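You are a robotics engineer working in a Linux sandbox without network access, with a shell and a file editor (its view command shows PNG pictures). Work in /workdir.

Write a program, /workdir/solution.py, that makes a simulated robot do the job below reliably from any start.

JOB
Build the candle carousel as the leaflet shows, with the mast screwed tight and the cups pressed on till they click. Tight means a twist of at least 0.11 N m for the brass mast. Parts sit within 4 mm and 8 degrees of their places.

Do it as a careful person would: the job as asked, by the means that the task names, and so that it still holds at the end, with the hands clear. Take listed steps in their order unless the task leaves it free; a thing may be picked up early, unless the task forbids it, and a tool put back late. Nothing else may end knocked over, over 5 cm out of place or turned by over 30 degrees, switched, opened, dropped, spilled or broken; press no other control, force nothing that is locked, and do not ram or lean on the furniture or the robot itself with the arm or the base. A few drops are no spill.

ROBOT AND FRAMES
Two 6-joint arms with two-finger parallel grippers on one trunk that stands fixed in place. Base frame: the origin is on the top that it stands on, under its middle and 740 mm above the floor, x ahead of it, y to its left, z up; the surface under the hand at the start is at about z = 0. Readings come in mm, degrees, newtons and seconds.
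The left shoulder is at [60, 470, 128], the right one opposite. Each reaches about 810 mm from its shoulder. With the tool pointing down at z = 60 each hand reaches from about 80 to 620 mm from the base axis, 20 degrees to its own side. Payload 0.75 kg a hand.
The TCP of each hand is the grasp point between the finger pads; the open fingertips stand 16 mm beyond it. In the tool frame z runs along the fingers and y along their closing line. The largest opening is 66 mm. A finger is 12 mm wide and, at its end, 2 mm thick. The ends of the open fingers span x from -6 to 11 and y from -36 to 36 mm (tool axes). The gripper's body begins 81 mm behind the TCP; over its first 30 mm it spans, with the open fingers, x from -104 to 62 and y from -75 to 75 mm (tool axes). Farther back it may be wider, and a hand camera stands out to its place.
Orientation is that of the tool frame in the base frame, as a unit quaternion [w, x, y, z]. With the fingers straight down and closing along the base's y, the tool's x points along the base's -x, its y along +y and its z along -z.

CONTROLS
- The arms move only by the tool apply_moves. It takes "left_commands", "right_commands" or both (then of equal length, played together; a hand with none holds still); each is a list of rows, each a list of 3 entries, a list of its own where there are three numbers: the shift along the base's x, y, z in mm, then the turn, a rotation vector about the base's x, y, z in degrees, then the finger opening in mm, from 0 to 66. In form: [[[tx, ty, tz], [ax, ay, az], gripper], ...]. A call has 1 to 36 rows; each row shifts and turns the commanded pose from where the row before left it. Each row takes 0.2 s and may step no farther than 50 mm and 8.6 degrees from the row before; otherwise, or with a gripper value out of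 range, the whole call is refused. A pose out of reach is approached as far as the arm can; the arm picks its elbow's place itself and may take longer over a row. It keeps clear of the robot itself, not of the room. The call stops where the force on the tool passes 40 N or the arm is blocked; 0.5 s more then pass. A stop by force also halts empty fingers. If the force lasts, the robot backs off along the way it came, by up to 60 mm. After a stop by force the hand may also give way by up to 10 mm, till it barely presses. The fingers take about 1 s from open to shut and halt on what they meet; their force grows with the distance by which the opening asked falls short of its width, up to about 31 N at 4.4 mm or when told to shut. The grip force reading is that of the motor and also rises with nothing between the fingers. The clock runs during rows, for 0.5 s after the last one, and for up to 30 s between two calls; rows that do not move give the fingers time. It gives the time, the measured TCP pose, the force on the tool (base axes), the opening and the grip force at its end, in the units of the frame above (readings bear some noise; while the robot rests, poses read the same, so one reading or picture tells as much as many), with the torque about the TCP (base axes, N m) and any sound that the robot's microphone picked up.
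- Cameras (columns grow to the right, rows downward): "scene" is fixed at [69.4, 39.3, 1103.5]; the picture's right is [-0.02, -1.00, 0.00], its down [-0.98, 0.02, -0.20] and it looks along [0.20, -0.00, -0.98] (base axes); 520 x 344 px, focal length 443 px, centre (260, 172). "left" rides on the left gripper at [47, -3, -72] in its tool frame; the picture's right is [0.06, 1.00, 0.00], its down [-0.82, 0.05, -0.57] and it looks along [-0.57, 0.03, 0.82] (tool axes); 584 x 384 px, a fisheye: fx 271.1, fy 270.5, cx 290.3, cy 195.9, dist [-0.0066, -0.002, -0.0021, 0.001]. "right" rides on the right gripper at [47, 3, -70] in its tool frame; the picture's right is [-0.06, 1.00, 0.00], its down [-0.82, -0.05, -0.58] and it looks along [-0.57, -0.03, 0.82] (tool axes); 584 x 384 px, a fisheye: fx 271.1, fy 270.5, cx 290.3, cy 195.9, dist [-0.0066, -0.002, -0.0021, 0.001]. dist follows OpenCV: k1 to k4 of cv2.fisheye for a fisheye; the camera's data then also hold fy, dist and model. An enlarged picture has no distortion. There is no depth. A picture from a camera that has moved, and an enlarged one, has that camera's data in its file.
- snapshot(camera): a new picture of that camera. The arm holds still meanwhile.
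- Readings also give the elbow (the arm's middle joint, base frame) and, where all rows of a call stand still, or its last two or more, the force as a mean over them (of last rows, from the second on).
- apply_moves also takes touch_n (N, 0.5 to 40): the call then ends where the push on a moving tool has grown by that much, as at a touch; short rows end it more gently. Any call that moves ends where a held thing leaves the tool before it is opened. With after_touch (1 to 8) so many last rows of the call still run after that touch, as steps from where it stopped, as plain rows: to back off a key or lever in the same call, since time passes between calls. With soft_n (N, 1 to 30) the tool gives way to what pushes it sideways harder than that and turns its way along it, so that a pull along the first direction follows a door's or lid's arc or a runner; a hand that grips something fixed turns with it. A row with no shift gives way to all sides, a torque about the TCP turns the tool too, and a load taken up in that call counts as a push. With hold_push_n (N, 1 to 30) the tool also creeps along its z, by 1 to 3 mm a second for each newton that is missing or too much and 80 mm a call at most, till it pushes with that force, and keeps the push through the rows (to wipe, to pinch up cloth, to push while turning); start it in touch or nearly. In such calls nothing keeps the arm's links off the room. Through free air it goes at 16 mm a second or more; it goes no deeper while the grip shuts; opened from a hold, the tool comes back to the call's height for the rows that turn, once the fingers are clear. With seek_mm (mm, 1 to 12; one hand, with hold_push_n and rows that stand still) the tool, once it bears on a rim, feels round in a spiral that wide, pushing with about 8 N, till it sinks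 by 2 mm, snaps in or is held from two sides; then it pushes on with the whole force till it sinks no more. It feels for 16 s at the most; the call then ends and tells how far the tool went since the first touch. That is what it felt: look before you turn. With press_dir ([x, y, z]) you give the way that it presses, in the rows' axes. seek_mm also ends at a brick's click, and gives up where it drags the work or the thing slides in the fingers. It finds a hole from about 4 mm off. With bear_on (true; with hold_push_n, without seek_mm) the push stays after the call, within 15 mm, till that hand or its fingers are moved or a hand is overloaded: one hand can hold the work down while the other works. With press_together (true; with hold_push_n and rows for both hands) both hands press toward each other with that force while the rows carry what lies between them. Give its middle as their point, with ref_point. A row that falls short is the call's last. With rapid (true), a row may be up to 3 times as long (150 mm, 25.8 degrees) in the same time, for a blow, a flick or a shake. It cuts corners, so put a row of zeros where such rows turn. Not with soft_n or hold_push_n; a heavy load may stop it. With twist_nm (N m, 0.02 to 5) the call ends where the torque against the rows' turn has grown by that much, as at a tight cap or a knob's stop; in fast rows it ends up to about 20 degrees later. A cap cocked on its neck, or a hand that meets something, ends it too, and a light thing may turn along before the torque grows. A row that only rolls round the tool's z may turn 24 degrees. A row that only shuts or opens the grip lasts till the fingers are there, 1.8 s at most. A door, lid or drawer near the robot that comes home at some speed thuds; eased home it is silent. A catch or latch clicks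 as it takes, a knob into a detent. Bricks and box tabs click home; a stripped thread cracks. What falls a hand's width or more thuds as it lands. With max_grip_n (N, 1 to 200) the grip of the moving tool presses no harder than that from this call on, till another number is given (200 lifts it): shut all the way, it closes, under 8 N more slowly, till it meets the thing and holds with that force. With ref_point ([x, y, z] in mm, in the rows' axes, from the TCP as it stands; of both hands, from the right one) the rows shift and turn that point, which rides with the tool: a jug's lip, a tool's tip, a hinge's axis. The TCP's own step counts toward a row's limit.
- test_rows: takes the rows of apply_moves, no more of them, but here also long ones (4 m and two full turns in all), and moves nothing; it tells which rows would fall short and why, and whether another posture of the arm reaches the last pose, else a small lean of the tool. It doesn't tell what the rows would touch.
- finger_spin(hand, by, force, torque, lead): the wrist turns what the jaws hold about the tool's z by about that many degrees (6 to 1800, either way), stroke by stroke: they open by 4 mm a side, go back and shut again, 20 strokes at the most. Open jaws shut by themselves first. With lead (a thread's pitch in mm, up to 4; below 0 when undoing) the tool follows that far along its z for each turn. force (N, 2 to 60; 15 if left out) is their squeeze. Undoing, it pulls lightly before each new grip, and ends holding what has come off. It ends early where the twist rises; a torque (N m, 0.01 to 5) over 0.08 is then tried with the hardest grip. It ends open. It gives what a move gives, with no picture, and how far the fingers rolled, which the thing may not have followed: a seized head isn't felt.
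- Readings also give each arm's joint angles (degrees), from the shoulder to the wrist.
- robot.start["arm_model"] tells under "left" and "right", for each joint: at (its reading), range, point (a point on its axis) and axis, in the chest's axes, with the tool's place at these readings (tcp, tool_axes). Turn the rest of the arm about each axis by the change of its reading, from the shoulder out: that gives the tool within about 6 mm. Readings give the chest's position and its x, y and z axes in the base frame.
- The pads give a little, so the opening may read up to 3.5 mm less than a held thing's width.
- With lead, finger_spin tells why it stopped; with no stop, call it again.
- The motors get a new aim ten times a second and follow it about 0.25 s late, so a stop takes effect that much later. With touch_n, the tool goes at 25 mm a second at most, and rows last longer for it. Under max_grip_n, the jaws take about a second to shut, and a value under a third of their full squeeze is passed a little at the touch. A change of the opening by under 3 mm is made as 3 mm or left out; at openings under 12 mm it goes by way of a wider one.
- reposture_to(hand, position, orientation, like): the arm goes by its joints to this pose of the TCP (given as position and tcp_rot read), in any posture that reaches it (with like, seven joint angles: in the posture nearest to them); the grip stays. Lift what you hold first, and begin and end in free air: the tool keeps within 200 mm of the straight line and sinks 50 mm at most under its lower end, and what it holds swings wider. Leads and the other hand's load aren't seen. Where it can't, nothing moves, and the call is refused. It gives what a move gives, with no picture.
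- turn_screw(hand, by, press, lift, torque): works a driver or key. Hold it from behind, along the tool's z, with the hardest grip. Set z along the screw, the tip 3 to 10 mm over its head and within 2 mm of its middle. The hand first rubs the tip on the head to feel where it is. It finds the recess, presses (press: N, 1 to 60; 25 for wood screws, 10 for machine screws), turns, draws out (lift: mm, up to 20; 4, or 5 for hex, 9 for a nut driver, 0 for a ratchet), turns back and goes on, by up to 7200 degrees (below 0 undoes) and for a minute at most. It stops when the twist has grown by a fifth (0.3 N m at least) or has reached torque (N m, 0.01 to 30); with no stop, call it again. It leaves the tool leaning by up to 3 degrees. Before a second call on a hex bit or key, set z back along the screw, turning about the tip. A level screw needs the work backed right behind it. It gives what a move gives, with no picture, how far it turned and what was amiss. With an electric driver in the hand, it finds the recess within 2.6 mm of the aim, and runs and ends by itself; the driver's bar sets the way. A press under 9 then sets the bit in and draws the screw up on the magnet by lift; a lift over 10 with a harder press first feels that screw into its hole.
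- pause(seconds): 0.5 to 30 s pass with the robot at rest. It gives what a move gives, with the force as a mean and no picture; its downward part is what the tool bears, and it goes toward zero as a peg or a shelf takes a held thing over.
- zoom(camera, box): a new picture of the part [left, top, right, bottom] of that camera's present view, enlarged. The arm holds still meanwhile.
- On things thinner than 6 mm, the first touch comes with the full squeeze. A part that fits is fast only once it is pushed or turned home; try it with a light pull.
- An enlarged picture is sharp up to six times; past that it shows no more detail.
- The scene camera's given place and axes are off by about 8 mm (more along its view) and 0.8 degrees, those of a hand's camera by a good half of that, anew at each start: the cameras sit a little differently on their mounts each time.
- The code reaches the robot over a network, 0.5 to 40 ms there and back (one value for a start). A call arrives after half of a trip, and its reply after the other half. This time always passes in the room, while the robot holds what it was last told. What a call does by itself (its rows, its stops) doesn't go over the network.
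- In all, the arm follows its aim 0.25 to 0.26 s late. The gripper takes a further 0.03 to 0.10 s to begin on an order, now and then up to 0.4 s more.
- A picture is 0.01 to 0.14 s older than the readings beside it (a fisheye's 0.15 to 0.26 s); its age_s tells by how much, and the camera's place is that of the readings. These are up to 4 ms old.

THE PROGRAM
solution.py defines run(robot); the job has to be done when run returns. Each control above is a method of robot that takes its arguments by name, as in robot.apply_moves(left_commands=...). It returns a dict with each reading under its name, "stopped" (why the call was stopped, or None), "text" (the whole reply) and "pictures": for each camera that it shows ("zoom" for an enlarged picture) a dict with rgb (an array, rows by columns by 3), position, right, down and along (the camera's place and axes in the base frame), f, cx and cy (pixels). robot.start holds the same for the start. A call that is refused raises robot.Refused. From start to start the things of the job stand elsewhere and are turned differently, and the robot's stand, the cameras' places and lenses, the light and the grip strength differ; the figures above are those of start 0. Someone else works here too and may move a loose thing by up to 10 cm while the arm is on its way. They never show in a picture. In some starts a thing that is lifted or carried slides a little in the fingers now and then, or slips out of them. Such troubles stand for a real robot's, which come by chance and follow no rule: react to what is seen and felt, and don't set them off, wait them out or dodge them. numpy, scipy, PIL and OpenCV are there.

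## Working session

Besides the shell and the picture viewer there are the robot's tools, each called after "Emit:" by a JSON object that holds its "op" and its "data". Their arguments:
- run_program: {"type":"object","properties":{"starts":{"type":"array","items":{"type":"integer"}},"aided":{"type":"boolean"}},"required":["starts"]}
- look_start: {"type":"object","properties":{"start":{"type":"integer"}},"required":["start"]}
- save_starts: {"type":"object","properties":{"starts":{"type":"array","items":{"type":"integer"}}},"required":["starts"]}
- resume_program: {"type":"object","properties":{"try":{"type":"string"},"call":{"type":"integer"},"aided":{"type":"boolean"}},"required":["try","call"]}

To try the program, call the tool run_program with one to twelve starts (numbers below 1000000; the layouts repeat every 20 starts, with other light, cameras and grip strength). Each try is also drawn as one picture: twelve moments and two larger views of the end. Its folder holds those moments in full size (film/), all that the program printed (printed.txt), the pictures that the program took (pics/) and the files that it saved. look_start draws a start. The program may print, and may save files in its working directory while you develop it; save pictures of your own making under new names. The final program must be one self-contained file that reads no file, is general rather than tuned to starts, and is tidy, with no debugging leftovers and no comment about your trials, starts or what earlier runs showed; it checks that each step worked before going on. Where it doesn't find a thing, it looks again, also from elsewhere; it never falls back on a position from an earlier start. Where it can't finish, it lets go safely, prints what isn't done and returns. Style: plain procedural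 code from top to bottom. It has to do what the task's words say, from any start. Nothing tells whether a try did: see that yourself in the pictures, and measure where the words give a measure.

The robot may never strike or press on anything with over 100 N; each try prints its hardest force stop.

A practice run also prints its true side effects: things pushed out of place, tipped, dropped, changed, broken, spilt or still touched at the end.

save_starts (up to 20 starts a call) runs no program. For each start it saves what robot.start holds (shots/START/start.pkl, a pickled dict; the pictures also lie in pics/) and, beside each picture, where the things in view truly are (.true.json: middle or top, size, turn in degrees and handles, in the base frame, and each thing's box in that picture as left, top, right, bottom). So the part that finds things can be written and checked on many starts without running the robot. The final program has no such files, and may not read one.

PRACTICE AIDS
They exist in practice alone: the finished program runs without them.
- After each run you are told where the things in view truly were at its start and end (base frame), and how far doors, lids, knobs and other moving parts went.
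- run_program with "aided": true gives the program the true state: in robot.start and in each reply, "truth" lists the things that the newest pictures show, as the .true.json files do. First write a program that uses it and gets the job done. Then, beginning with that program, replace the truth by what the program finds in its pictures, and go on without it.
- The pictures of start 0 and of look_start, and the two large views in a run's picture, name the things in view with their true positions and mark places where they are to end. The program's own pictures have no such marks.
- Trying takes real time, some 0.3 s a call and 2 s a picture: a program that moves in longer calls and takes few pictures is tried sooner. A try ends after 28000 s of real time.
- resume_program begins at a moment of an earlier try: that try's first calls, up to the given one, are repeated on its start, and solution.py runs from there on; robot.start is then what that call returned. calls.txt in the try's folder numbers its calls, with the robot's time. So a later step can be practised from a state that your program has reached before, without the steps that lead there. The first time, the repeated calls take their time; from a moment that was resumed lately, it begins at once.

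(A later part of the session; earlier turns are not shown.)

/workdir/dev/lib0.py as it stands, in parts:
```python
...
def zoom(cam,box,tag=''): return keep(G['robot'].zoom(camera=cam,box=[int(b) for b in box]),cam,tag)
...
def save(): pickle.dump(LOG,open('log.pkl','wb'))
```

View /workdir/runs/049_start216/film.png

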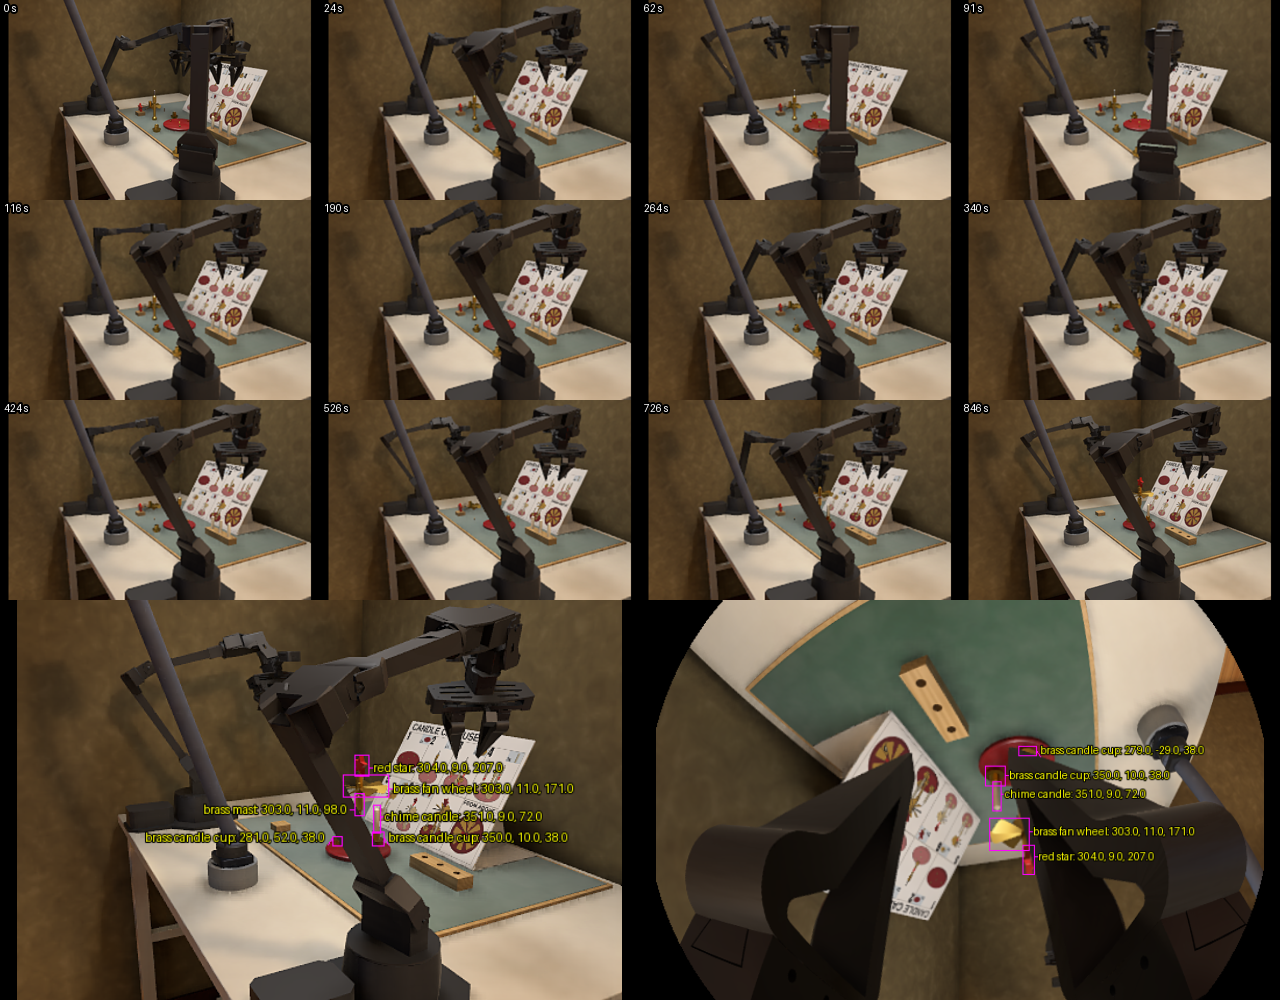

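```bash
cd /workdir; sed -n 940,1002p solution.py; sed -n 1104,1160p solution.py; sed -n 1240,1325p solution.py; sed -n 1405,1442p solution.py; sed -n 1590,1714p solution.py
```

```text
            pose, support = locate(near, SHAPES[kind], guesses, 12, prior, screens_near(middle, near), 0.5, 2)
            found.append((score + support, pose))
    return found


def collides(name, pose):
    """Whether the thing, at this pose, would be inside another known one."""
    kind = THINGS[name]["kind"]
    body = balls_of(kind, pose)
    if kind == "fan":  # its blades may reach over or round a neighbour
        body = body[np.linalg.norm(body[:, :3] - pose[:3, 3], axis=1) < 40]
    in_base = carry(inverse(THINGS["base"]["pose"]), body[:, :3])
    related = [other for other, thing in THINGS.items() if other in (name, "base") or {kind, thing["kind"]} in NESTED]
    return np.any((np.hypot(*in_base[:, :2].T) < 70) & (in_base[:, 2] < BASE_TOP - 1)) or gap_between(body, obstacles(related)) < -6


def missing():
    return [name for name in INVENTORY if name not in THINGS]


def keep_over_missing():
    """Raises the level that travelling hands stay above to the top of whatever hasn't been found."""
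    RUN["floor"] = max([35.0] + [z + radius + 24 for name in missing() for _, _, z, radius in BALLS[name.split()[0]]])


def enter(name, views, fallen):
    """Enters the thing at the likeliest place that is beyond doubt or that a close look confirms."""
    kind = name.split()[0]
    found = search(views, kind, False) + (search(views, kind, True) if fallen and kind in LYING else [])
    for sure, pose in sorted(found, key=lambda one: -one[0])[:4]:
        keep_over_missing()
        THINGS[name] = {"kind": kind, "pose": pose, "built": False}
        if sure > 0.65 and not collides(name, pose):
            if not fallen and sure > (0.95 if kind in HOLDER.values() else SURE) or confirm(name):
                return
        del THINGS[name]


def overviews(attempt):
    """Yields views of the whole table from both hands, from other sides with each attempt."""
    for hand, (x, y) in itertools.product(sorted(HANDS, key=parked), SURVEY):
        poses = viewpoints(hand, [x, SIDE[hand] * y, 10], (-10, 0, 15), [370 - 25 * attempt])
        poses.sort(key=lambda pose: -ease(hand, solve(hand, pose)))
        if poses and look_from(hand, poses[5 * attempt % len(poses)]):
            yield snapshot(hand)


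def survey(fallen):
    """Looks over the whole table with both hands and enters the missing things, which may have fallen."""
    views = []
    for attempt in range(3):
        if not set(missing()) - set(HOLDER.values()):
            break
        keep_over_missing()
        views += overviews(attempt)
        RUN.setdefault("mat", layer(views, floor_level())[..., MAT])
        for name in missing():
            enter(name, views, fallen or attempt > 0)
    keep_over_missing()


# ---------------------------------------------------------------- getting ready

        thing.update({"in hand": inverse(tool) @ pose, "support": support})
    return support


def inspect(name, reach, leeway, looks=3):
    """Goes to look at a thing from the sides that show most of it. Returns its pose and the support."""
    kind, pose = THINGS[name]["kind"], pose_of(name)
    options = []
    for distance in ({"base": 290, "mast": 240, "rack": 290}.get(kind, 200), 330, 400):
        for hand in HANDS:
            for tool in viewpoints(hand, extent(name).mean(0), (15, 35, 50), [distance]):
                view = dict(ARM[hand]["lens"], pose=tool @ ARM[hand]["mount"], screens=[])
                shown = outline(view, SHAPES[kind], pose, screens_for(view, name), 2.0)[2].sum()
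                options.append((shown * (1 + 0.3 * (not parked(hand))) + 0.1 * ease(hand, solve(hand, tool)), hand, tool))
        if options:
            break
    best = pose, 0.0
    while options and looks and best[1] < 0.6:
        _, hand, tool = max(options, key=lambda option: option[0])
        options = [option for option in options if angle_between(option[2][:3, 1], tool[:3, 1]) > 45]
        if look_from(hand, tool):
            best = max(best, sight(close_up(hand, extent(name), 12 + reach), name, reach, leeway), key=lambda fit: fit[1])
            looks -= 1
    return best


def confirm(name):
    """Tells whether two close looks find a loose thing about where it is believed to be, and notes its pose."""
    for reach, leeway in ((22, [20, 20, 8, 12, 12, 30]), (8, [8, 8, 4, 5, 5, 5])):
        pose, support = inspect(name, reach, leeway, 2)
        if support < 0.58 or collides(name, pose):
            return False
        THINGS[name]["pose"] = pose
    return True


# ---------------------------------------------------------------- choosing a grip

AZIMUTHS = range(-180, 180, 15)
# height: of the grip on the part; pinch: that point in the tool frame; open: the opening beforehand; lean: the one preferred;
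# symmetry: the part may be turned by multiples of this at its seat
USUAL = {"force": 200, "leans": range(0, 61, 10), "azimuths": AZIMUTHS, "symmetry": 15}
SIDEWAYS = {"lean": 60, "leans": (*range(-110, -39, 10), *range(60, 111, 10)), "azimuths": (-180, 0), "symmetry": 15}
GRIPS = {"mast": dict(USUAL, height=96, pinch=(0, 0, 5), open=44, width=18.9, lean=0),
         "cup": dict(USUAL, height=19.5, pinch=(2.5, 0, 12), open=40, width=19.0, lean=30),
         "candle": dict(USUAL, height=56, pinch=(2, 0, 9), open=34, width=12.8, lean=25, force=20),
         "fan": dict(USUAL, height=23.5, pinch=(2, 0, 12), open=40, width=18.0, lean=20, symmetry=45,
                     azimuths=[a for a in AZIMUTHS if a % 45]),
         "star": dict(USUAL, height=35, pinch=(2, 0, 10), open=32, width=9.7, lean=20, symmetry=180, azimuths=(-90, 90)),
         "lying mast": dict(SIDEWAYS, height=100, pinch=(2.7, 0, 11.5), open=34, width=18.9, force=200),
         "lying cup": dict(SIDEWAYS, height=21, pinch=(2.7, 0, 12), open=40, width=19.0, force=200, lean=40,
                           leans=(*range(-80, -19, 10), *range(20, 81, 10))),
         "lying candle": dict(SIDEWAYS, height=52, pinch=(2.7, 0, 13.5), open=28, width=12.8, force=20),
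         "lying star": dict(SIDEWAYS, height=43.3, pinch=(2.7, 0, 15), open=64, width=45.0, force=200)}


def style_of(name):
def upright(pose, level):
    return frame([*pose[:2, 3], level], about(2, azimuth_of(pose[:3, 1]) - 90))


def holds(hand):
    name = ARM[hand]["load"]
    return bool(name) and -4 < opening(hand) - THINGS[name]["grip"]["width"] < 2.5


def find_again(name):
    """Looks for a part that isn't where it was: first close by, then all over the table."""
    THINGS[name]["built"] = False
    if not confirm(name):
        del THINGS[name]
        survey(True)


def free_hand(hand):
    """Stands the load on the mat or, where it has slipped out, looks for it. Tells whether the hand is free."""
    name = ARM[hand]["load"]
    if holds(hand):
        thing, balls = THINGS[name], obstacles([name])
        options = []
        for spot, spin in itertools.product(free_spots(name, False), AZIMUTHS):
            q = solve(hand, spot @ frame(axes=about(2, spin)) @ inverse(thing["in hand"]))
            worth = min(ease(hand, q), room(hand, q, balls, thing["grip"]["open"], floor_level() - 8))
            options += [(worth, spot @ frame(axes=about(2, spin)))] * int(worth > 0)
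        for _, spot in sorted(options, key=lambda option: -option[0])[:12:4]:
            if holds(hand):
                set_down(hand, spot)
    if ARM[hand]["load"] and not holds(hand):
        thing = THINGS[name]
        rest = max([floor_level()] + [pose_of(other)[2, 3] + ONTO[thing["kind"]][1] for other in bearers(name)])
        thing["pose"], ARM[hand]["load"] = upright(pose_of(name), rest), None
        wait(hand, 3, thing["grip"]["open"])
        slide(hand, backed(tool_pose(hand), 40))
        find_again(name)
    return not ARM[hand]["load"]


def pick(hand, name, lean, azimuth):
    """Takes the part and lifts it clear. Tells whether the hand holds it."""
    thing = THINGS[name]
    grip = thing["grip"] = GRIPS[style_of(name)]
    tilt = 3 if style_of(name) in ("mast", "candle", "star") else 8

    def goal():
        return grip_pose(grip, thing["pose"], azimuth, lean)

    ARM[hand]["grip"] = grip["open"]
    if not go(hand, backed(goal(), 50)):
        thing.setdefault("barred", []).append((HANDS.index(hand), grip["leans"].index(lean), AZIMUTHS.index(azimuth)))
        return False
    for attempt in range(4):
        wait(hand, 1)
        reach = 6 if attempt or bearers(name) else 18
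        pose, support = sight(close_up(hand, extent(name), 6 + reach), name, reach, [reach / 2, reach / 2, 3, tilt, tilt, 6])
        if support < 0.5 or collides(name, pose):
            slide(hand, backed(goal(), 50))
            find_again(name)
            return False
        thing["pose"] = pose
        miss = tool_pose(hand)[:3, :3].T @ miss_of(tool_pose(hand), goal(), grip["pinch"])[:3]
        if np.all(np.abs(miss) < np.array([1.4, 1.2, 1.4]) + 0.5 * attempt):
            break
        if not attempt:
            if grip_merit(hand, grip, pose, azimuth, lean, obstacles([name, *bearers(name)])) < -2:
                return False
            slide(hand, backed(goal(), 25))
            slide(hand, backed(goal(), 8), speed=0.6)
        slide(hand, goal(), speed=0.5)
        settle(hand, goal(), grip["pinch"], 0.8, 1.0, 1.5, 5)
    thing.update({"in hand": inverse(tool_pose(hand)) @ thing["pose"], "support": 0.0, "barred": []})
    ARM[hand]["load"] = name
    wait(hand, 1, 0, max_grip_n=grip["force"])
    wait(hand, 2)
    if holds(hand):
        sight_load(hand)
        slide(hand, moved(tool_pose(hand), 45 * unit(UP + thing["pose"][:3, 2] * thing["pose"][2, 2])), speed=0.4)
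    if holds(hand):
        sight_load(hand)
    return holds(hand)


def over(hand, seat, height):
    """The tool's pose that holds the load so high over its seat."""
                best, plan = min(first[0], onward) + 0.1 * onward, (*first, name, spot)
    return plan


def loose(kind):
    return [name for name in named(kind) if not THINGS[name]["built"]]


def fetch(kind, seat, parent):
    """Brings a loose part into a grip that serves at the seat, by way of the mat if need be.

    Returns the hand and the spin that the part gets at the seat, or None.
    """
    for _ in range(8):
        if not loose(kind):
            return None
        worth, hand, lean, azimuth, spin, name, spot = next_move(loose(kind), seat, parent)
        if worth < -4:
            return None
        if pick(hand, name, lean, azimuth):
            if spot is None:
                return hand, spin
            set_down(hand, spot @ frame(axes=about(2, spin)))
        if not free_hand(hand):
            return None
    return None


# ---------------------------------------------------------------- putting together

# how high over its seat a part first touches, and below which height it is surely in
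FITS = {"mast": (9.6, 6.5), "cup": (7.5, 3.5), "candle": (18.0, 13.5), "fan": (22.0, 17.5), "star": (14.0, 12.0)}
FASTENED = ("mast", "cup")
HUB_PLAY = 2.6  # how far the fan wheel tilts freely on the needle; more than that shoves its hub off centre


def shift_carousel(change):
    for thing in THINGS.values():


def balance_star(hand, seat):
    """Lowers the star's pin to the hole's floor and steers it till the wheel hangs level with its hub centred.

    A wheel whose hub sits off the needle's middle tips over under the star, so the pin shoves the hub back.
    """
    offset = np.zeros(3)
    for step in range(24):
        nudge(hand, over(hand, moved(seat, offset), 1.5), THINGS["star"]["in hand"][:3, 3])
        wait(hand, 1)
        if not holds(hand) or not sight_parent(hand, "fan", 4):
            return
        fan, pin = pose_of("fan"), pose_of("star")[:3, 3]
        wanted = -HUB_PLAY * unit(RUN["shoved"]) * (np.linalg.norm(RUN["shoved"]) > 0.6 + 0.01 * step)
        miss = wanted - np.degrees(fan[:2, 2])
        if not wanted.any() and np.linalg.norm(miss) < 1.3 + 0.06 * step and pin[2] - carry(fan, 26 * UP)[2] < 3.2:
            return
        offset[:2] = (pin - seat[:3, 3])[:2] + 0.3 * miss
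        offset *= min(1, 2.5 / (np.linalg.norm(offset) + 1e-9))


def mount(kind, parent, point):
    """One step of the leaflet. Tells whether the part is fast in its place."""
    for _ in range(18 if kind == "star" else 6):
        fetched = fetch(kind, seat_on(parent, point), parent)
        if not fetched:
            break
        hand, spin = fetched
        name = ARM[hand]["load"]
        seat = insert(hand, parent, point, spin)
        if seat is not None:
            if kind == "mast":
                fast = screw_tight(hand)
            elif kind == "cup":
                fast = press_home(hand, seat)
            elif kind == "star":
                balance_star(hand, seat)
                fast = True
            else:
                slide(hand, over(hand, seat, -0.5), step=3, speed=0.15)
                fast = not push(hand, 3)["stopped"]
            if holds(hand) or fast and kind in FASTENED:
                if kind != "star":
                    push(hand, 0)
                let_go(hand)
                if (fast or kind == "mast") and sits(hand, name, parent, point, spin):
                    THINGS[name]["built"] = fast
                    return fast
        if not free_hand(hand):
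            break
    return False


def sits(hand, name, parent, point, spin):
    """Checks by sight that the part is in its place."""
    wait(hand, 1)
    if name == "mast":
        pose, support = inspect("base", 25, [20, 20, 0.5, 0.1, 0.1, 40])
        if support > 0.6:
            THINGS["base"]["pose"] = frame(pose[:3, 3], about(2, azimuth_of(pose[:3, 0])))
    else:
        sight_parent(hand, parent, 5)
    seat = THINGS[name]["pose"] = seat_on(parent, point, spin)
    leeway, tilt = [3, 3, 4, 4, 4, 10], turn_of(swing(UP, pose_of(parent)[:3, 2]))
    level = name != "star" or np.linalg.norm(tilt) < 2
    if not level:
        THINGS[name]["pose"] = frame(seat[:3, 3], turn(2 * tilt) @ seat[:3, :3])
        RUN["shoved"] = unit(pose_of(parent)[:2, 2]) * max(np.linalg.norm(tilt) - HUB_PLAY, 1.2)
    pose, support = sight(close_up(hand, extent(name)), name, 6, leeway)
    if support < 0.45 or level and not in_place(name, pose, seat):
        pose, support = inspect(name, 10, leeway)
    if support < 0.45:
        find_again(name)
    else:
        THINGS[name]["pose"] = pose
    if name not in THINGS or not level or not in_place(name, pose_of(name), seat):
        return False
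    if name != "fan":
        THINGS[name]["pose"] = seat
    return True


def in_place(name, pose, seat):
    within = 8 if THINGS[name]["kind"] in FASTENED else 3.5
    return np.linalg.norm(pose[:3, 3] - seat[:3, 3]) < within and angle_between(pose[:3, 2], UP) < 5.5


def hardest_first(kind, seats):
    """The seats in the order of how little room each leaves the hands once the others are taken."""
    def room_at(seat):
        name = named(kind)[0]
        others = [balls_of(kind, seat_on(*other)) for other in seats if other is not seat]
        balls = np.vstack([obstacles([name, seat[0]]), *others])
        hands = [hand for hand in HANDS if any(np.linalg.norm(pose_of(part)[:3, 3] - SHOULDER[hand]) < 600 for part in named(kind))]
        return max(grip_merit(hand, GRIPS[kind], seat_on(*seat), azimuth, lean, balls)
                   for hand in hands or HANDS for lean in GRIPS[kind]["leans"] for azimuth in AZIMUTHS)
    return sorted(seats, key=room_at) if len(seats) > 1 and named(kind) else seats


def build():
    """Goes through the leaflet's steps till one of them fails."""
    if not calibrate():
        print("The base was not found.")
        return
    survey(False)
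    for kind, (onto, height) in ONTO.items():
        points = [at + height * UP for at in (PEGS if kind == "cup" else [np.zeros(3)])]
        for parent, point in hardest_first(kind, list(itertools.product(named(onto), points))):
            if not mount(kind, parent, point):
                return


def run(robot):
    RUN.update(robot=robot, read=robot.start, shoved=np.zeros(2))
    keep_over_missing()
    try:
        build()
    except robot.Refused as refusal:
        print("A call was refused:", refusal)
    for hand in HANDS:
        free_hand(hand)
        park(hand)
    undone = [name for name in INVENTORY if name.split()[0] in ONTO and not THINGS.get(name, {}).get("built")]
    print("Not done. These parts are not fast in their places: " + ", ".join(undone) if undone else "The carousel is built.")
```

```bash
cd /workdir; ls runs/048_start207/pics | grep png | wc -l; ls runs/048_start207/pics | grep png | sed -n 1,30p; echo; sed -n 255,292p runs/048_start207/calls.txt | tr '\n' ';'; echo; sed -n 194,232p runs/049_start216/calls.txt | tr '\n' ';'; echo; sed -n 55,104p runs/048_start205/calls.txt | tr '\n' ';'
```

```text
192
000_left.png
000_right.png
000_scene.png
008_zoom.png
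010_zoom.png
014_zoom.png
016_zoom.png
018_left.png
019_right.png
023_left.png
024_zoom.png
027_zoom.png
031_zoom.png
034_zoom.png
038_zoom.png
041_zoom.png
045_zoom.png
050_right.png
051_zoom.png
055_zoom.png
059_zoom.png
063_zoom.png
067_zoom.png
071_zoom.png
074_zoom.png
078_right.png
082_right.png
085_right.png
089_right.png
094_right.png

255 404.2 s apply_moves;256 405.1 s apply_moves;257 405.9 s apply_moves;258 405.9 s zoom;259 406.1 s zoom;260 407.4 s apply_moves;261 408.1 s apply_moves;262 408.9 s apply_moves;263 409.6 s apply_moves;264 410.7 s apply_moves;265 410.8 s zoom;266 413.0 s apply_moves;267 414.1 s apply_moves;268 415.3 s apply_moves;269 416.4 s apply_moves;270 417.7 s apply_moves;271 419.3 s apply_moves;272 420.8 s apply_moves;273 421.5 s apply_moves;274 421.6 s zoom;275 421.9 s zoom;276 428.7 s apply_moves;277 436.3 s apply_moves;278 437.0 s apply_moves;279 437.0 s zoom;280 439.1 s apply_moves;281 441.0 s apply_moves;282 441.7 s apply_moves;283 441.8 s zoom;284 447.7 s apply_moves;285 448.4 s apply_moves;286 448.4 s zoom;287 455.5 s apply_moves;288 456.2 s apply_moves;289 456.3 s snapshot;290 458.7 s apply_moves;291 459.5 s apply_moves;292 459.5 s snapshot;
194 325.8 s reposture_to;195 328.7 s apply_moves;196 328.7 s zoom;197 329.6 s apply_moves;198 331.1 s apply_moves;199 331.9 s apply_moves;200 332.8 s apply_moves;201 333.9 s apply_moves;202 334.9 s apply_moves;203 335.9 s apply_moves;204 336.9 s apply_moves;205 338.0 s apply_moves;206 338.9 s apply_moves;207 339.8 s apply_moves;208 340.9 s apply_moves;209 343.3 s apply_moves;210 344.8 s apply_moves;211 345.6 s apply_moves;212 353.5 s apply_moves;213 354.2 s apply_moves;214 354.2 s zoom;215 354.6 s zoom;216 360.2 s apply_moves;217 364.1 s apply_moves;218 364.9 s apply_moves;219 364.9 s zoom;220 366.8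 s apply_moves;221 368.0 s apply_moves;222 368.7 s apply_moves;223 368.7 s zoom;224 378.3 s apply_moves;225 383.0 s apply_moves;226 383.7 s apply_moves;227 383.7 s zoom;228 391.3 s apply_moves;229 392.1 s apply_moves;230 392.1 s snapshot;231 394.2 s apply_moves;232 394.9 s apply_moves;
55 64.4 s apply_moves;56 65.1 s apply_moves;57 65.1 s snapshot;58 65.2 s zoom;59 67.6 s apply_moves;60 68.3 s apply_moves;61 68.3 s zoom;62 72.7 s apply_moves;63 73.4 s apply_moves;64 73.4 s zoom;65 78.0 s apply_moves;66 78.7 s apply_moves;67 78.7 s zoom;68 84.9 s apply_moves;69 85.6 s apply_moves;70 85.6 s zoom;71 92.7 s apply_moves;72 93.4 s apply_moves;73 93.4 s zoom;74 99.7 s apply_moves;75 100.4 s apply_moves;76 100.4 s zoom;77 103.5 s apply_moves;78 107.6 s apply_moves;79 108.3 s apply_moves;80 108.3 s snapshot;81 108.3 s zoom;82 111.3 s apply_moves;83 112.0 s apply_moves;84 112.0 s zoom;85 115.3 s apply_moves;86 116.0 s apply_moves;87 116.0 s zoom;88 118.6 s apply_moves;89 119.3 s apply_moves;90 119.3 s zoom;91 122.6 s apply_moves;92 123.3 s apply_moves;93 123.3 s zoom;94 128.3 s apply_moves;95 129.0 s apply_moves;96 129.0 s zoom;97 134.5 s apply_moves;98 135.2 s apply_moves;99 135.2 s zoom;100 139.0 s apply_moves;101 139.7 s apply_moves;102 139.7 s snapshot;103 142.1 s apply_moves;104 142.8 s apply_moves;
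```

```bash
cd /workdir; cat > /tmp/sheet.py <<'E'
import sys,glob,os
from PIL import Image, ImageDraw
d=sys.argv[1]; out=sys.argv[2]; nth=int(sys.argv[3]); before=int(sys.argv[4]); after=int(sys.argv[5])
fs=sorted(glob.glob(d+'/pics/*.png'))
fs=[f for f in fs if not os.path.basename(f).startswith('000')]
snaps=[i for i,f in enumerate(fs) if 'zoom' not in f]
k=snaps[nth]
sel=fs[max(0,k-before):k+after]
W,H=320,240
n=len(sel); cols=5; rows=(n+cols-1)//cols
S=Image.new('RGB',(cols*W,rows*H))
for i,f in enumerate(sel):
    im=Image.open(f).convert('RGB'); im.thumbnail((W,H)); ImageDraw.Draw(im).text((3,3),os.path.basename(f),fill='yellow'); S.paste(im,((i%cols)*W,(i//cols)*H))
S.save(out)
E
python3 /tmp/sheet.py runs/048_start207 /tmp/s207.png 16 14 1; python3 /tmp/sheet.py runs/049_start216 /tmp/s216.png 16 14 1; python3 /tmp/sheet.py runs/048_start205 /tmp/s205.png 0 0 10; sed -n 1000,1057p solution.py
```

```text
# ---------------------------------------------------------------- getting ready

def sight_base(hand, rough):
    """A close look at the base: the view, the base's pose in it and the support."""
    pose = THINGS["base"]["pose"]
    if rough:
        pose = find_base([snapshot(hand)])
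        if pose is None:
            return None, None, 0.0
    view = close_up(hand, carry(pose, [80 * heading(a) + 10 * UP for a in range(0, 360, 30)]), 24 if rough else 14)
    spins = sorted(range(-56, 60, 8), key=abs) if rough else (0, -4, 4)
    guesses = [pose @ frame(height * UP, about(2, spin)) for spin in spins for height in (0, -10, 10)]
    return view, *locate([view], BASE, guesses, 30, (pose, pose, [20, 20, 20, 4, 4, 40 if rough else 5]), screens_for(view, "base"))


def calibrate_arm(hand):
    """Sights the base from postures that differ as much as the room allows."""
    sights, tried = ARM[hand]["sights"], []
    while len(sights) < 7 and len(tried) < 12:
        poses = viewpoints(hand, carry(THINGS["base"]["pose"], BASE_TOP * UP), (0, 15, 30, 42), (285, 345))
        postures = np.array([solve(hand, pose) for pose in poses]).reshape(-1, 6)
        novelty = [min([np.linalg.norm((q - other) / [20, 20, 20, 35, 25, 70]) for other in tried] + [1.8])
                   + min(ease(hand, q), 20) / 25 - abs(q[5]) / 400 for q in postures]
        if not poses:
            break
        tried.append(postures[np.argmax(novelty)])
        if look_from(hand, poses[np.argmax(novelty)]):
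            view, pose, support = sight_base(hand, not sights)
            if support > 0.6:
                if not any(ARM[either]["sights"] for either in HANDS):
                    THINGS["base"]["pose"] = pose
                spin = azimuth_of(pose[:3, 0]) - azimuth_of(THINGS["base"]["pose"][:3, 0])
                sights.append((view["joints"], inverse(view["pose"]) @ pose @ frame(axes=about(2, -120 * round(spin / 120)))))
                adjust()
    return len(sights) >= 3


def calibrate():
    """Finds the base and calibrates both arms by it. Tells whether that worked."""
    for hand in HANDS:
        start_arm(hand)
    for hand in sorted(HANDS, key=lambda hand: -abs(read_pose(hand)[1, 3])):
        park(hand)
    for hand in HANDS:
        if not find_mount(hand) and look_from(hand, viewpoint(hand, [250, 250 * SIDE[hand], 0], 0, 0, 370)):
            find_mount(hand)
    pose = find_base([snapshot(hand) for hand in HANDS])
    if pose is None:
        pose = find_base(list(overviews(0)))
    if pose is None:
        return False
    THINGS["base"] = {"kind": "base", "pose": pose, "built": True}
    return all(calibrate_arm(hand) for hand in HANDS)


# ---------------------------------------------------------------- looking at one thing
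```

View /tmp/s207.png

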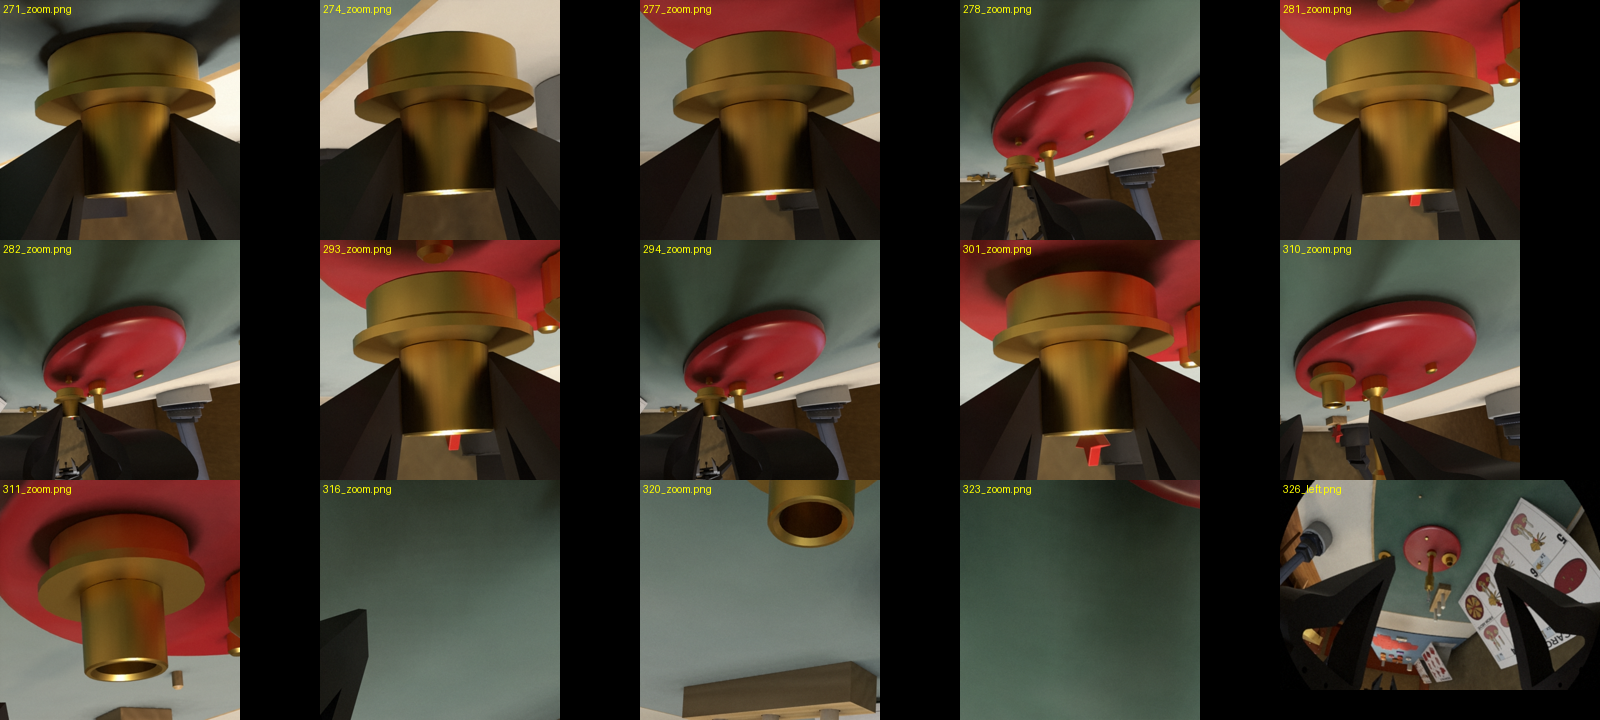

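View /tmp/s216.png

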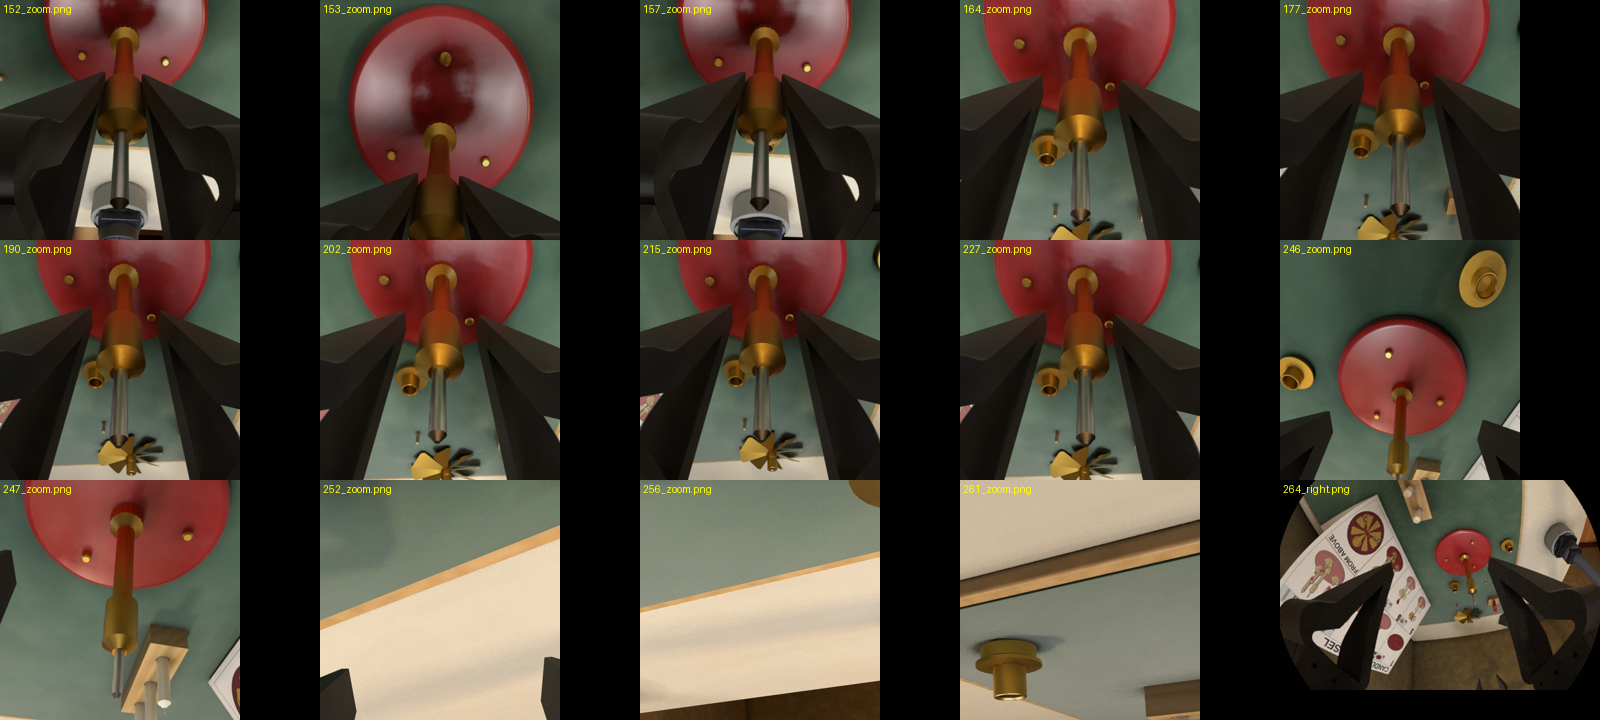

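View /tmp/s205.png

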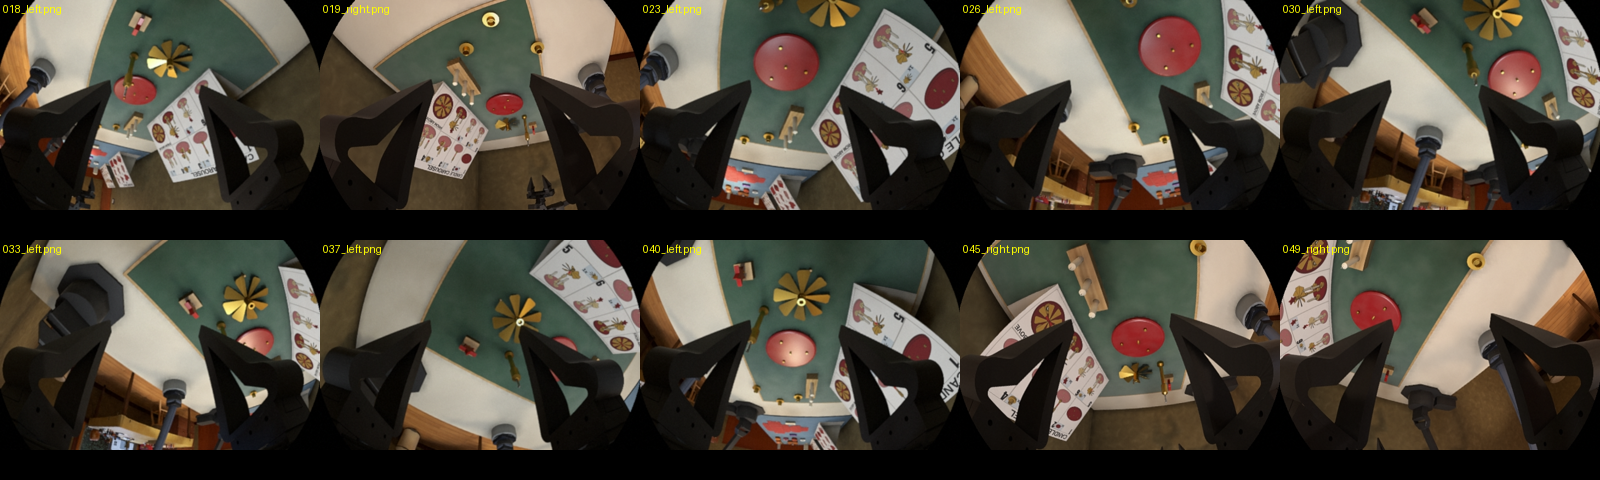

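```bash
cd /workdir; sed -n 150,246p solution.py; sed -n 1478,1592p solution.py; cat runs/048_start207/pics/311_zoom.json | head -c 900
```

```text
JOINT_STEP = np.array([7.0, 6.0, 7.0, 12.0, 10.0, 14.0])
DEAD_BAND = np.array([0.11, 0.65, 0.27, 0.13, 0.16, 0.09])  # half the play that friction gives each joint
STIFFNESS = np.array([1.3, 5.5, 7.0, 1.2, 1.3, 0.15])       # N m for each degree that a joint lags
NIMBLE = np.array([0.1, 0.05, 0.15, 0.6, 0.6, 0.6])         # how readily each joint is used for small corrections


def call(name, **arguments):
    reply = getattr(RUN["robot"], name)(**arguments)
    if "clock" in reply:
        RUN["read"] = reply
    return reply


def anchor(hand):
    """Tells the arm its whole pose anew, in free air, since rows only ever add to the last command."""
    arm = ARM[hand]
    pose = chain(hand, arm["command"])[0]
    x, y, z, w = Rotation.from_matrix(pose[:3, :3]).as_quat()
    try:
        call("reposture_to", hand=hand, position=pose[:3, 3].tolist(), orientation=[w, x, y, z], like=RUN["read"][hand + "_joint angles"])
        arm["anchored"] = True
    except RUN["robot"].Refused:
        arm["anchored"] = False


def note_hanging(hand):
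    """Notes by how much the command leads the joints while nothing touches the arm."""
    ARM[hand]["hanging"] = ARM[hand]["command"] - true_joints(hand) - ARM[hand]["slack"]


def play(hand, joints, grip=None, **options):
    """Commands these joint angles, a row each. Returns the last reply."""
    arm = ARM[hand]
    if grip is not None:
        arm["grip"] = float(grip)
    for first in range(0, len(joints), 36):
        way = np.array([arm["command"], *joints[first:first + 36]])
        poses = [chain(hand, q)[0] for q in way]
        rows = [[(b[:3, 3] - a[:3, 3]).round(3).tolist(), turn_of(b[:3, :3] @ a[:3, :3].T).round(3).tolist(), arm["grip"]]
                for a, b in zip(poses, poses[1:])]
        reply = call("apply_moves", **{hand + "_commands": rows}, **options)
        for step in np.diff(way, axis=0):
            arm["slack"] = np.clip(arm["slack"] + step, -DEAD_BAND, DEAD_BAND)
        arm["command"] = way[-1]
        if reply["stopped"]:
            arm.update(command=true_joints(hand) + arm["hanging"], slack=np.zeros(6), anchored=False)
            break
    return reply


def paced(hand, start, goals, speed=1.0):
    """Rows from the start through the goals, small enough for the arm."""
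    rows = []
    for goal in goals:
        count = max(1, int(np.ceil(np.max(np.abs(goal - start) / JOINT_STEP) / speed)))
        while True:
            steps = np.linspace(start, goal, count + 1)
            poses = [chain(hand, q)[0] for q in steps]
            sizes = [twist_of(inverse(a) @ b) for a, b in zip(poses, poses[1:])]
            if max(max(np.linalg.norm(s[:3]) / 40, np.linalg.norm(s[3:]) / 8) for s in sizes) <= speed:
                break
            count += 1 + count // 6
        rows += list(steps[1:])
        start = goal
    return rows


def follow(hand, path, speed=1.0, **options):
    """Goes through a path of true joint angles, leading each joint by its dead band."""
    arm = ARM[hand]
    before = true_joints(hand)
    bias = arm["command"] - before - arm["slack"]
    goals, lead = [], arm["slack"]
    for q in path:
        lead = np.where(np.abs(q - before) > 0.03 + 0.2 * DEAD_BAND, np.sign(q - before) * DEAD_BAND, lead)
        goals.append(q + bias + lead)
        before = q
    return play(hand, paced(hand, arm["command"], goals, speed), **options)


def line(hand, start, goal, step=12.0):
    """Joint angles along the straight way between two tool poses."""
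    change = turn_of(goal[:3, :3] @ start[:3, :3].T)
    shift = goal[:3, 3] - start[:3, 3]
    count = max(1, int(np.ceil(max(np.linalg.norm(shift) / step, np.linalg.norm(change) / 5))))
    return [solve(hand, frame(start[:3, 3] + shift * s, turn(change * s) @ start[:3, :3]))
            for s in np.arange(1, count + 1) / count]


def slide(hand, goal, step=12.0, **options):
    return follow(hand, line(hand, tool_pose(hand), goal, step), **options)


def wait(hand, rows=2, grip=None, **options):
    return play(hand, [ARM[hand]["command"]] * rows, grip, **options)




def insert(hand, parent, point, spin):
    """Lines the load up over its seat by sight and lowers it in. Returns the seat, or None where it won't go in."""
    thing = THINGS[ARM[hand]["load"]]
    touch, inside = FITS[thing["kind"]]
    for again in (True, False):
        if not go(hand, over(hand, seat_on(parent, point, spin), touch + 28)):
            return None
        wait(hand, 1)
        if not holds(hand):
            return None
        sight_load(hand)
        if sight_parent(hand, parent, 12) or parent != "base" and sight_parent(hand, "base", 12):
            break
        if again:
            find_carousel(HANDS[hand == "left"])
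    drift = np.zeros(3)
    for attempt in range(8):
        slide(hand, over(hand, seat_on(parent, point, spin), touch + 10), speed=0.4)
        wait(hand, 1)
        if not holds(hand):
            return None
        sight_load(hand)
        sight_parent(hand, parent, 4)
        seat = seat_on(parent, point, spin)
        aim = moved(seat, (2.5 if parent == "mast" else 0.9) * (attempt > 2) * heading(140 * attempt) - drift)
        hover(hand, aim, touch + 2)
        deeper = over(hand, aim, inside - 3.5)
        slide(hand, deeper, step=3, speed=0.15)
        for _ in range(2):
            if above(hand, seat) > inside:
                nudge(hand, deeper, thing["in hand"][:3, 3])
        if above(hand, seat) <= inside and holds(hand):
            sight_load(hand)
            if above(hand, seat) <= inside + 1:
                return seat
        if not holds(hand):
            return None
        drift = 0.7 * drift + 0.4 * np.clip(pose_of(ARM[hand]["load"])[:3, 3] - seat[:3, 3], -2.5, 2.5) * [1, 1, 0]
        push(hand, 0)
    slide(hand, over(hand, seat, touch + 28), speed=0.4)
    return None


def roll(hand, to, step, **options):
    start = ARM[hand]["command"]
    count = max(1, int(np.ceil(abs(to - start[5]) / step)))
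    return play(hand, list(np.linspace(start, [*start[:5], to], count + 1)[1:]), **options)


def twist_felt(hand):
    return -np.dot(RUN["read"][hand + "_wrist_torque"], read_pose(hand)[:3, 2])


def regrip_mast(hand):
    """Opens, rolls the wrist back and takes hold of the mast again, on its axis."""
    arm, mast = ARM[hand], THINGS["mast"]
    push(hand, 0)
    mast["pose"], arm["load"] = frame([*pose_of("mast")[:2, 3], floor_level() + ONTO["mast"][1] + 2]), None
    wait(hand, 2, 34)
    if not arm["anchored"]:
        anchor(hand)
    roll(hand, -150, 20)
    pose, support = sight(close_up(hand, extent("mast")), "mast", 9, [5, 5, 3, 0.5, 0.5, 1])
    if support > 0.4:
        mast["pose"] = frame(pose[:3, 3], mast["pose"][:3, :3])
    goal = grip_pose(mast["grip"], mast["pose"], azimuth_of(tool_pose(hand)[:3, 1]) - 90, 0)
    if angle_between(tool_pose(hand)[:3, 2], -UP) > 0.5:
        slide(hand, backed(goal, 15), speed=0.5)
        slide(hand, goal, speed=0.3)
    settle(hand, goal, mast["grip"]["pinch"], 0.5, 3.0, 0.6, 5)
    note_hanging(hand)
    mast["in hand"], arm["load"] = inverse(tool_pose(hand)) @ mast["pose"], "mast"
    wait(hand, 1, 0, max_grip_n=15)
    wait(hand, 1)


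def tighten(hand):
    """Turns on in small steps with the hardest grip. Tells whether the twist was reached."""
    wait(hand, 2, 0, max_grip_n=200)
    push(hand, 10)
    twists = [0.0]
    while len(twists) < 13 and min(twists[-2:]) < 0.18 and holds(hand):
        roll(hand, ARM[hand]["command"][5] + 3, 1.5)
        twists.append(twist_felt(hand))
    return min(twists[-2:]) >= 0.18 or max(np.convolve(twists, np.ones(4) / 4, "same")) > 0.14


def screw_tight(hand):
    """Turns the mast down stroke by stroke and tightens it. Tells whether that worked."""
    for stroke in range(10):
        push(hand, 7 if stroke else 10)
        if roll(hand, 150, 12, twist_nm=0.07)["stopped"]:
            regrip_mast(hand)
            if tighten(hand):
                return True
        regrip_mast(hand)
        if not holds(hand):
            break
    return False


def press_home(hand, seat):
    """Presses the cup on, harder and harder, till it clicks."""
    for force in (8, 14, 19, 24, 29, 34, 40, 46, 52):
        reply = push(hand, force)
        if "snap" in reply["text"] or "click" in reply["text"]:
            return True
        if reply["stopped"] or np.linalg.norm(reply[hand + "_force"]) > 33 or above(hand, seat) > FITS["cup"][1] + 1:
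            break
    return False


def balance_star(hand, seat):
{"position": [464.1, -112.2, 101.5], "right": [-0.9267, -0.3698, 0.0667], "down": [0.0548, 0.0427, 0.9975], "along": [-0.3718, 0.9281, -0.0193], "f": 1423.1, "cx": 267.2, "cy": 694.1, "age_s": 0.242}
```

```bash
cd /workdir; cat > /tmp/tail.py <<'E'
import sys,glob,os
from PIL import Image, ImageDraw
runs=sorted(glob.glob('runs/04[89]_start*'))
for part in range(4):
    W=72; cols=24; per=2
    S=Image.new('RGB',(cols*W,5*(per*W+14)))
    for r,d in enumerate(runs[part*5:part*5+5]):
        fs=sorted(glob.glob(d+'/pics/*zoom.png'))[-cols*per:]
        y0=r*(per*W+14)
        ImageDraw.Draw(S).text((3,y0+1),d,fill='yellow')
        for i,f in enumerate(fs):
            im=Image.open(f).convert('RGB'); im.thumbnail((W,W)); S.paste(im,((i%cols)*W,y0+14+(i//cols)*W))
    S.save(f'/tmp/tail{part}.png')
E
python3 /tmp/tail.py
```

```text
(no output)
```

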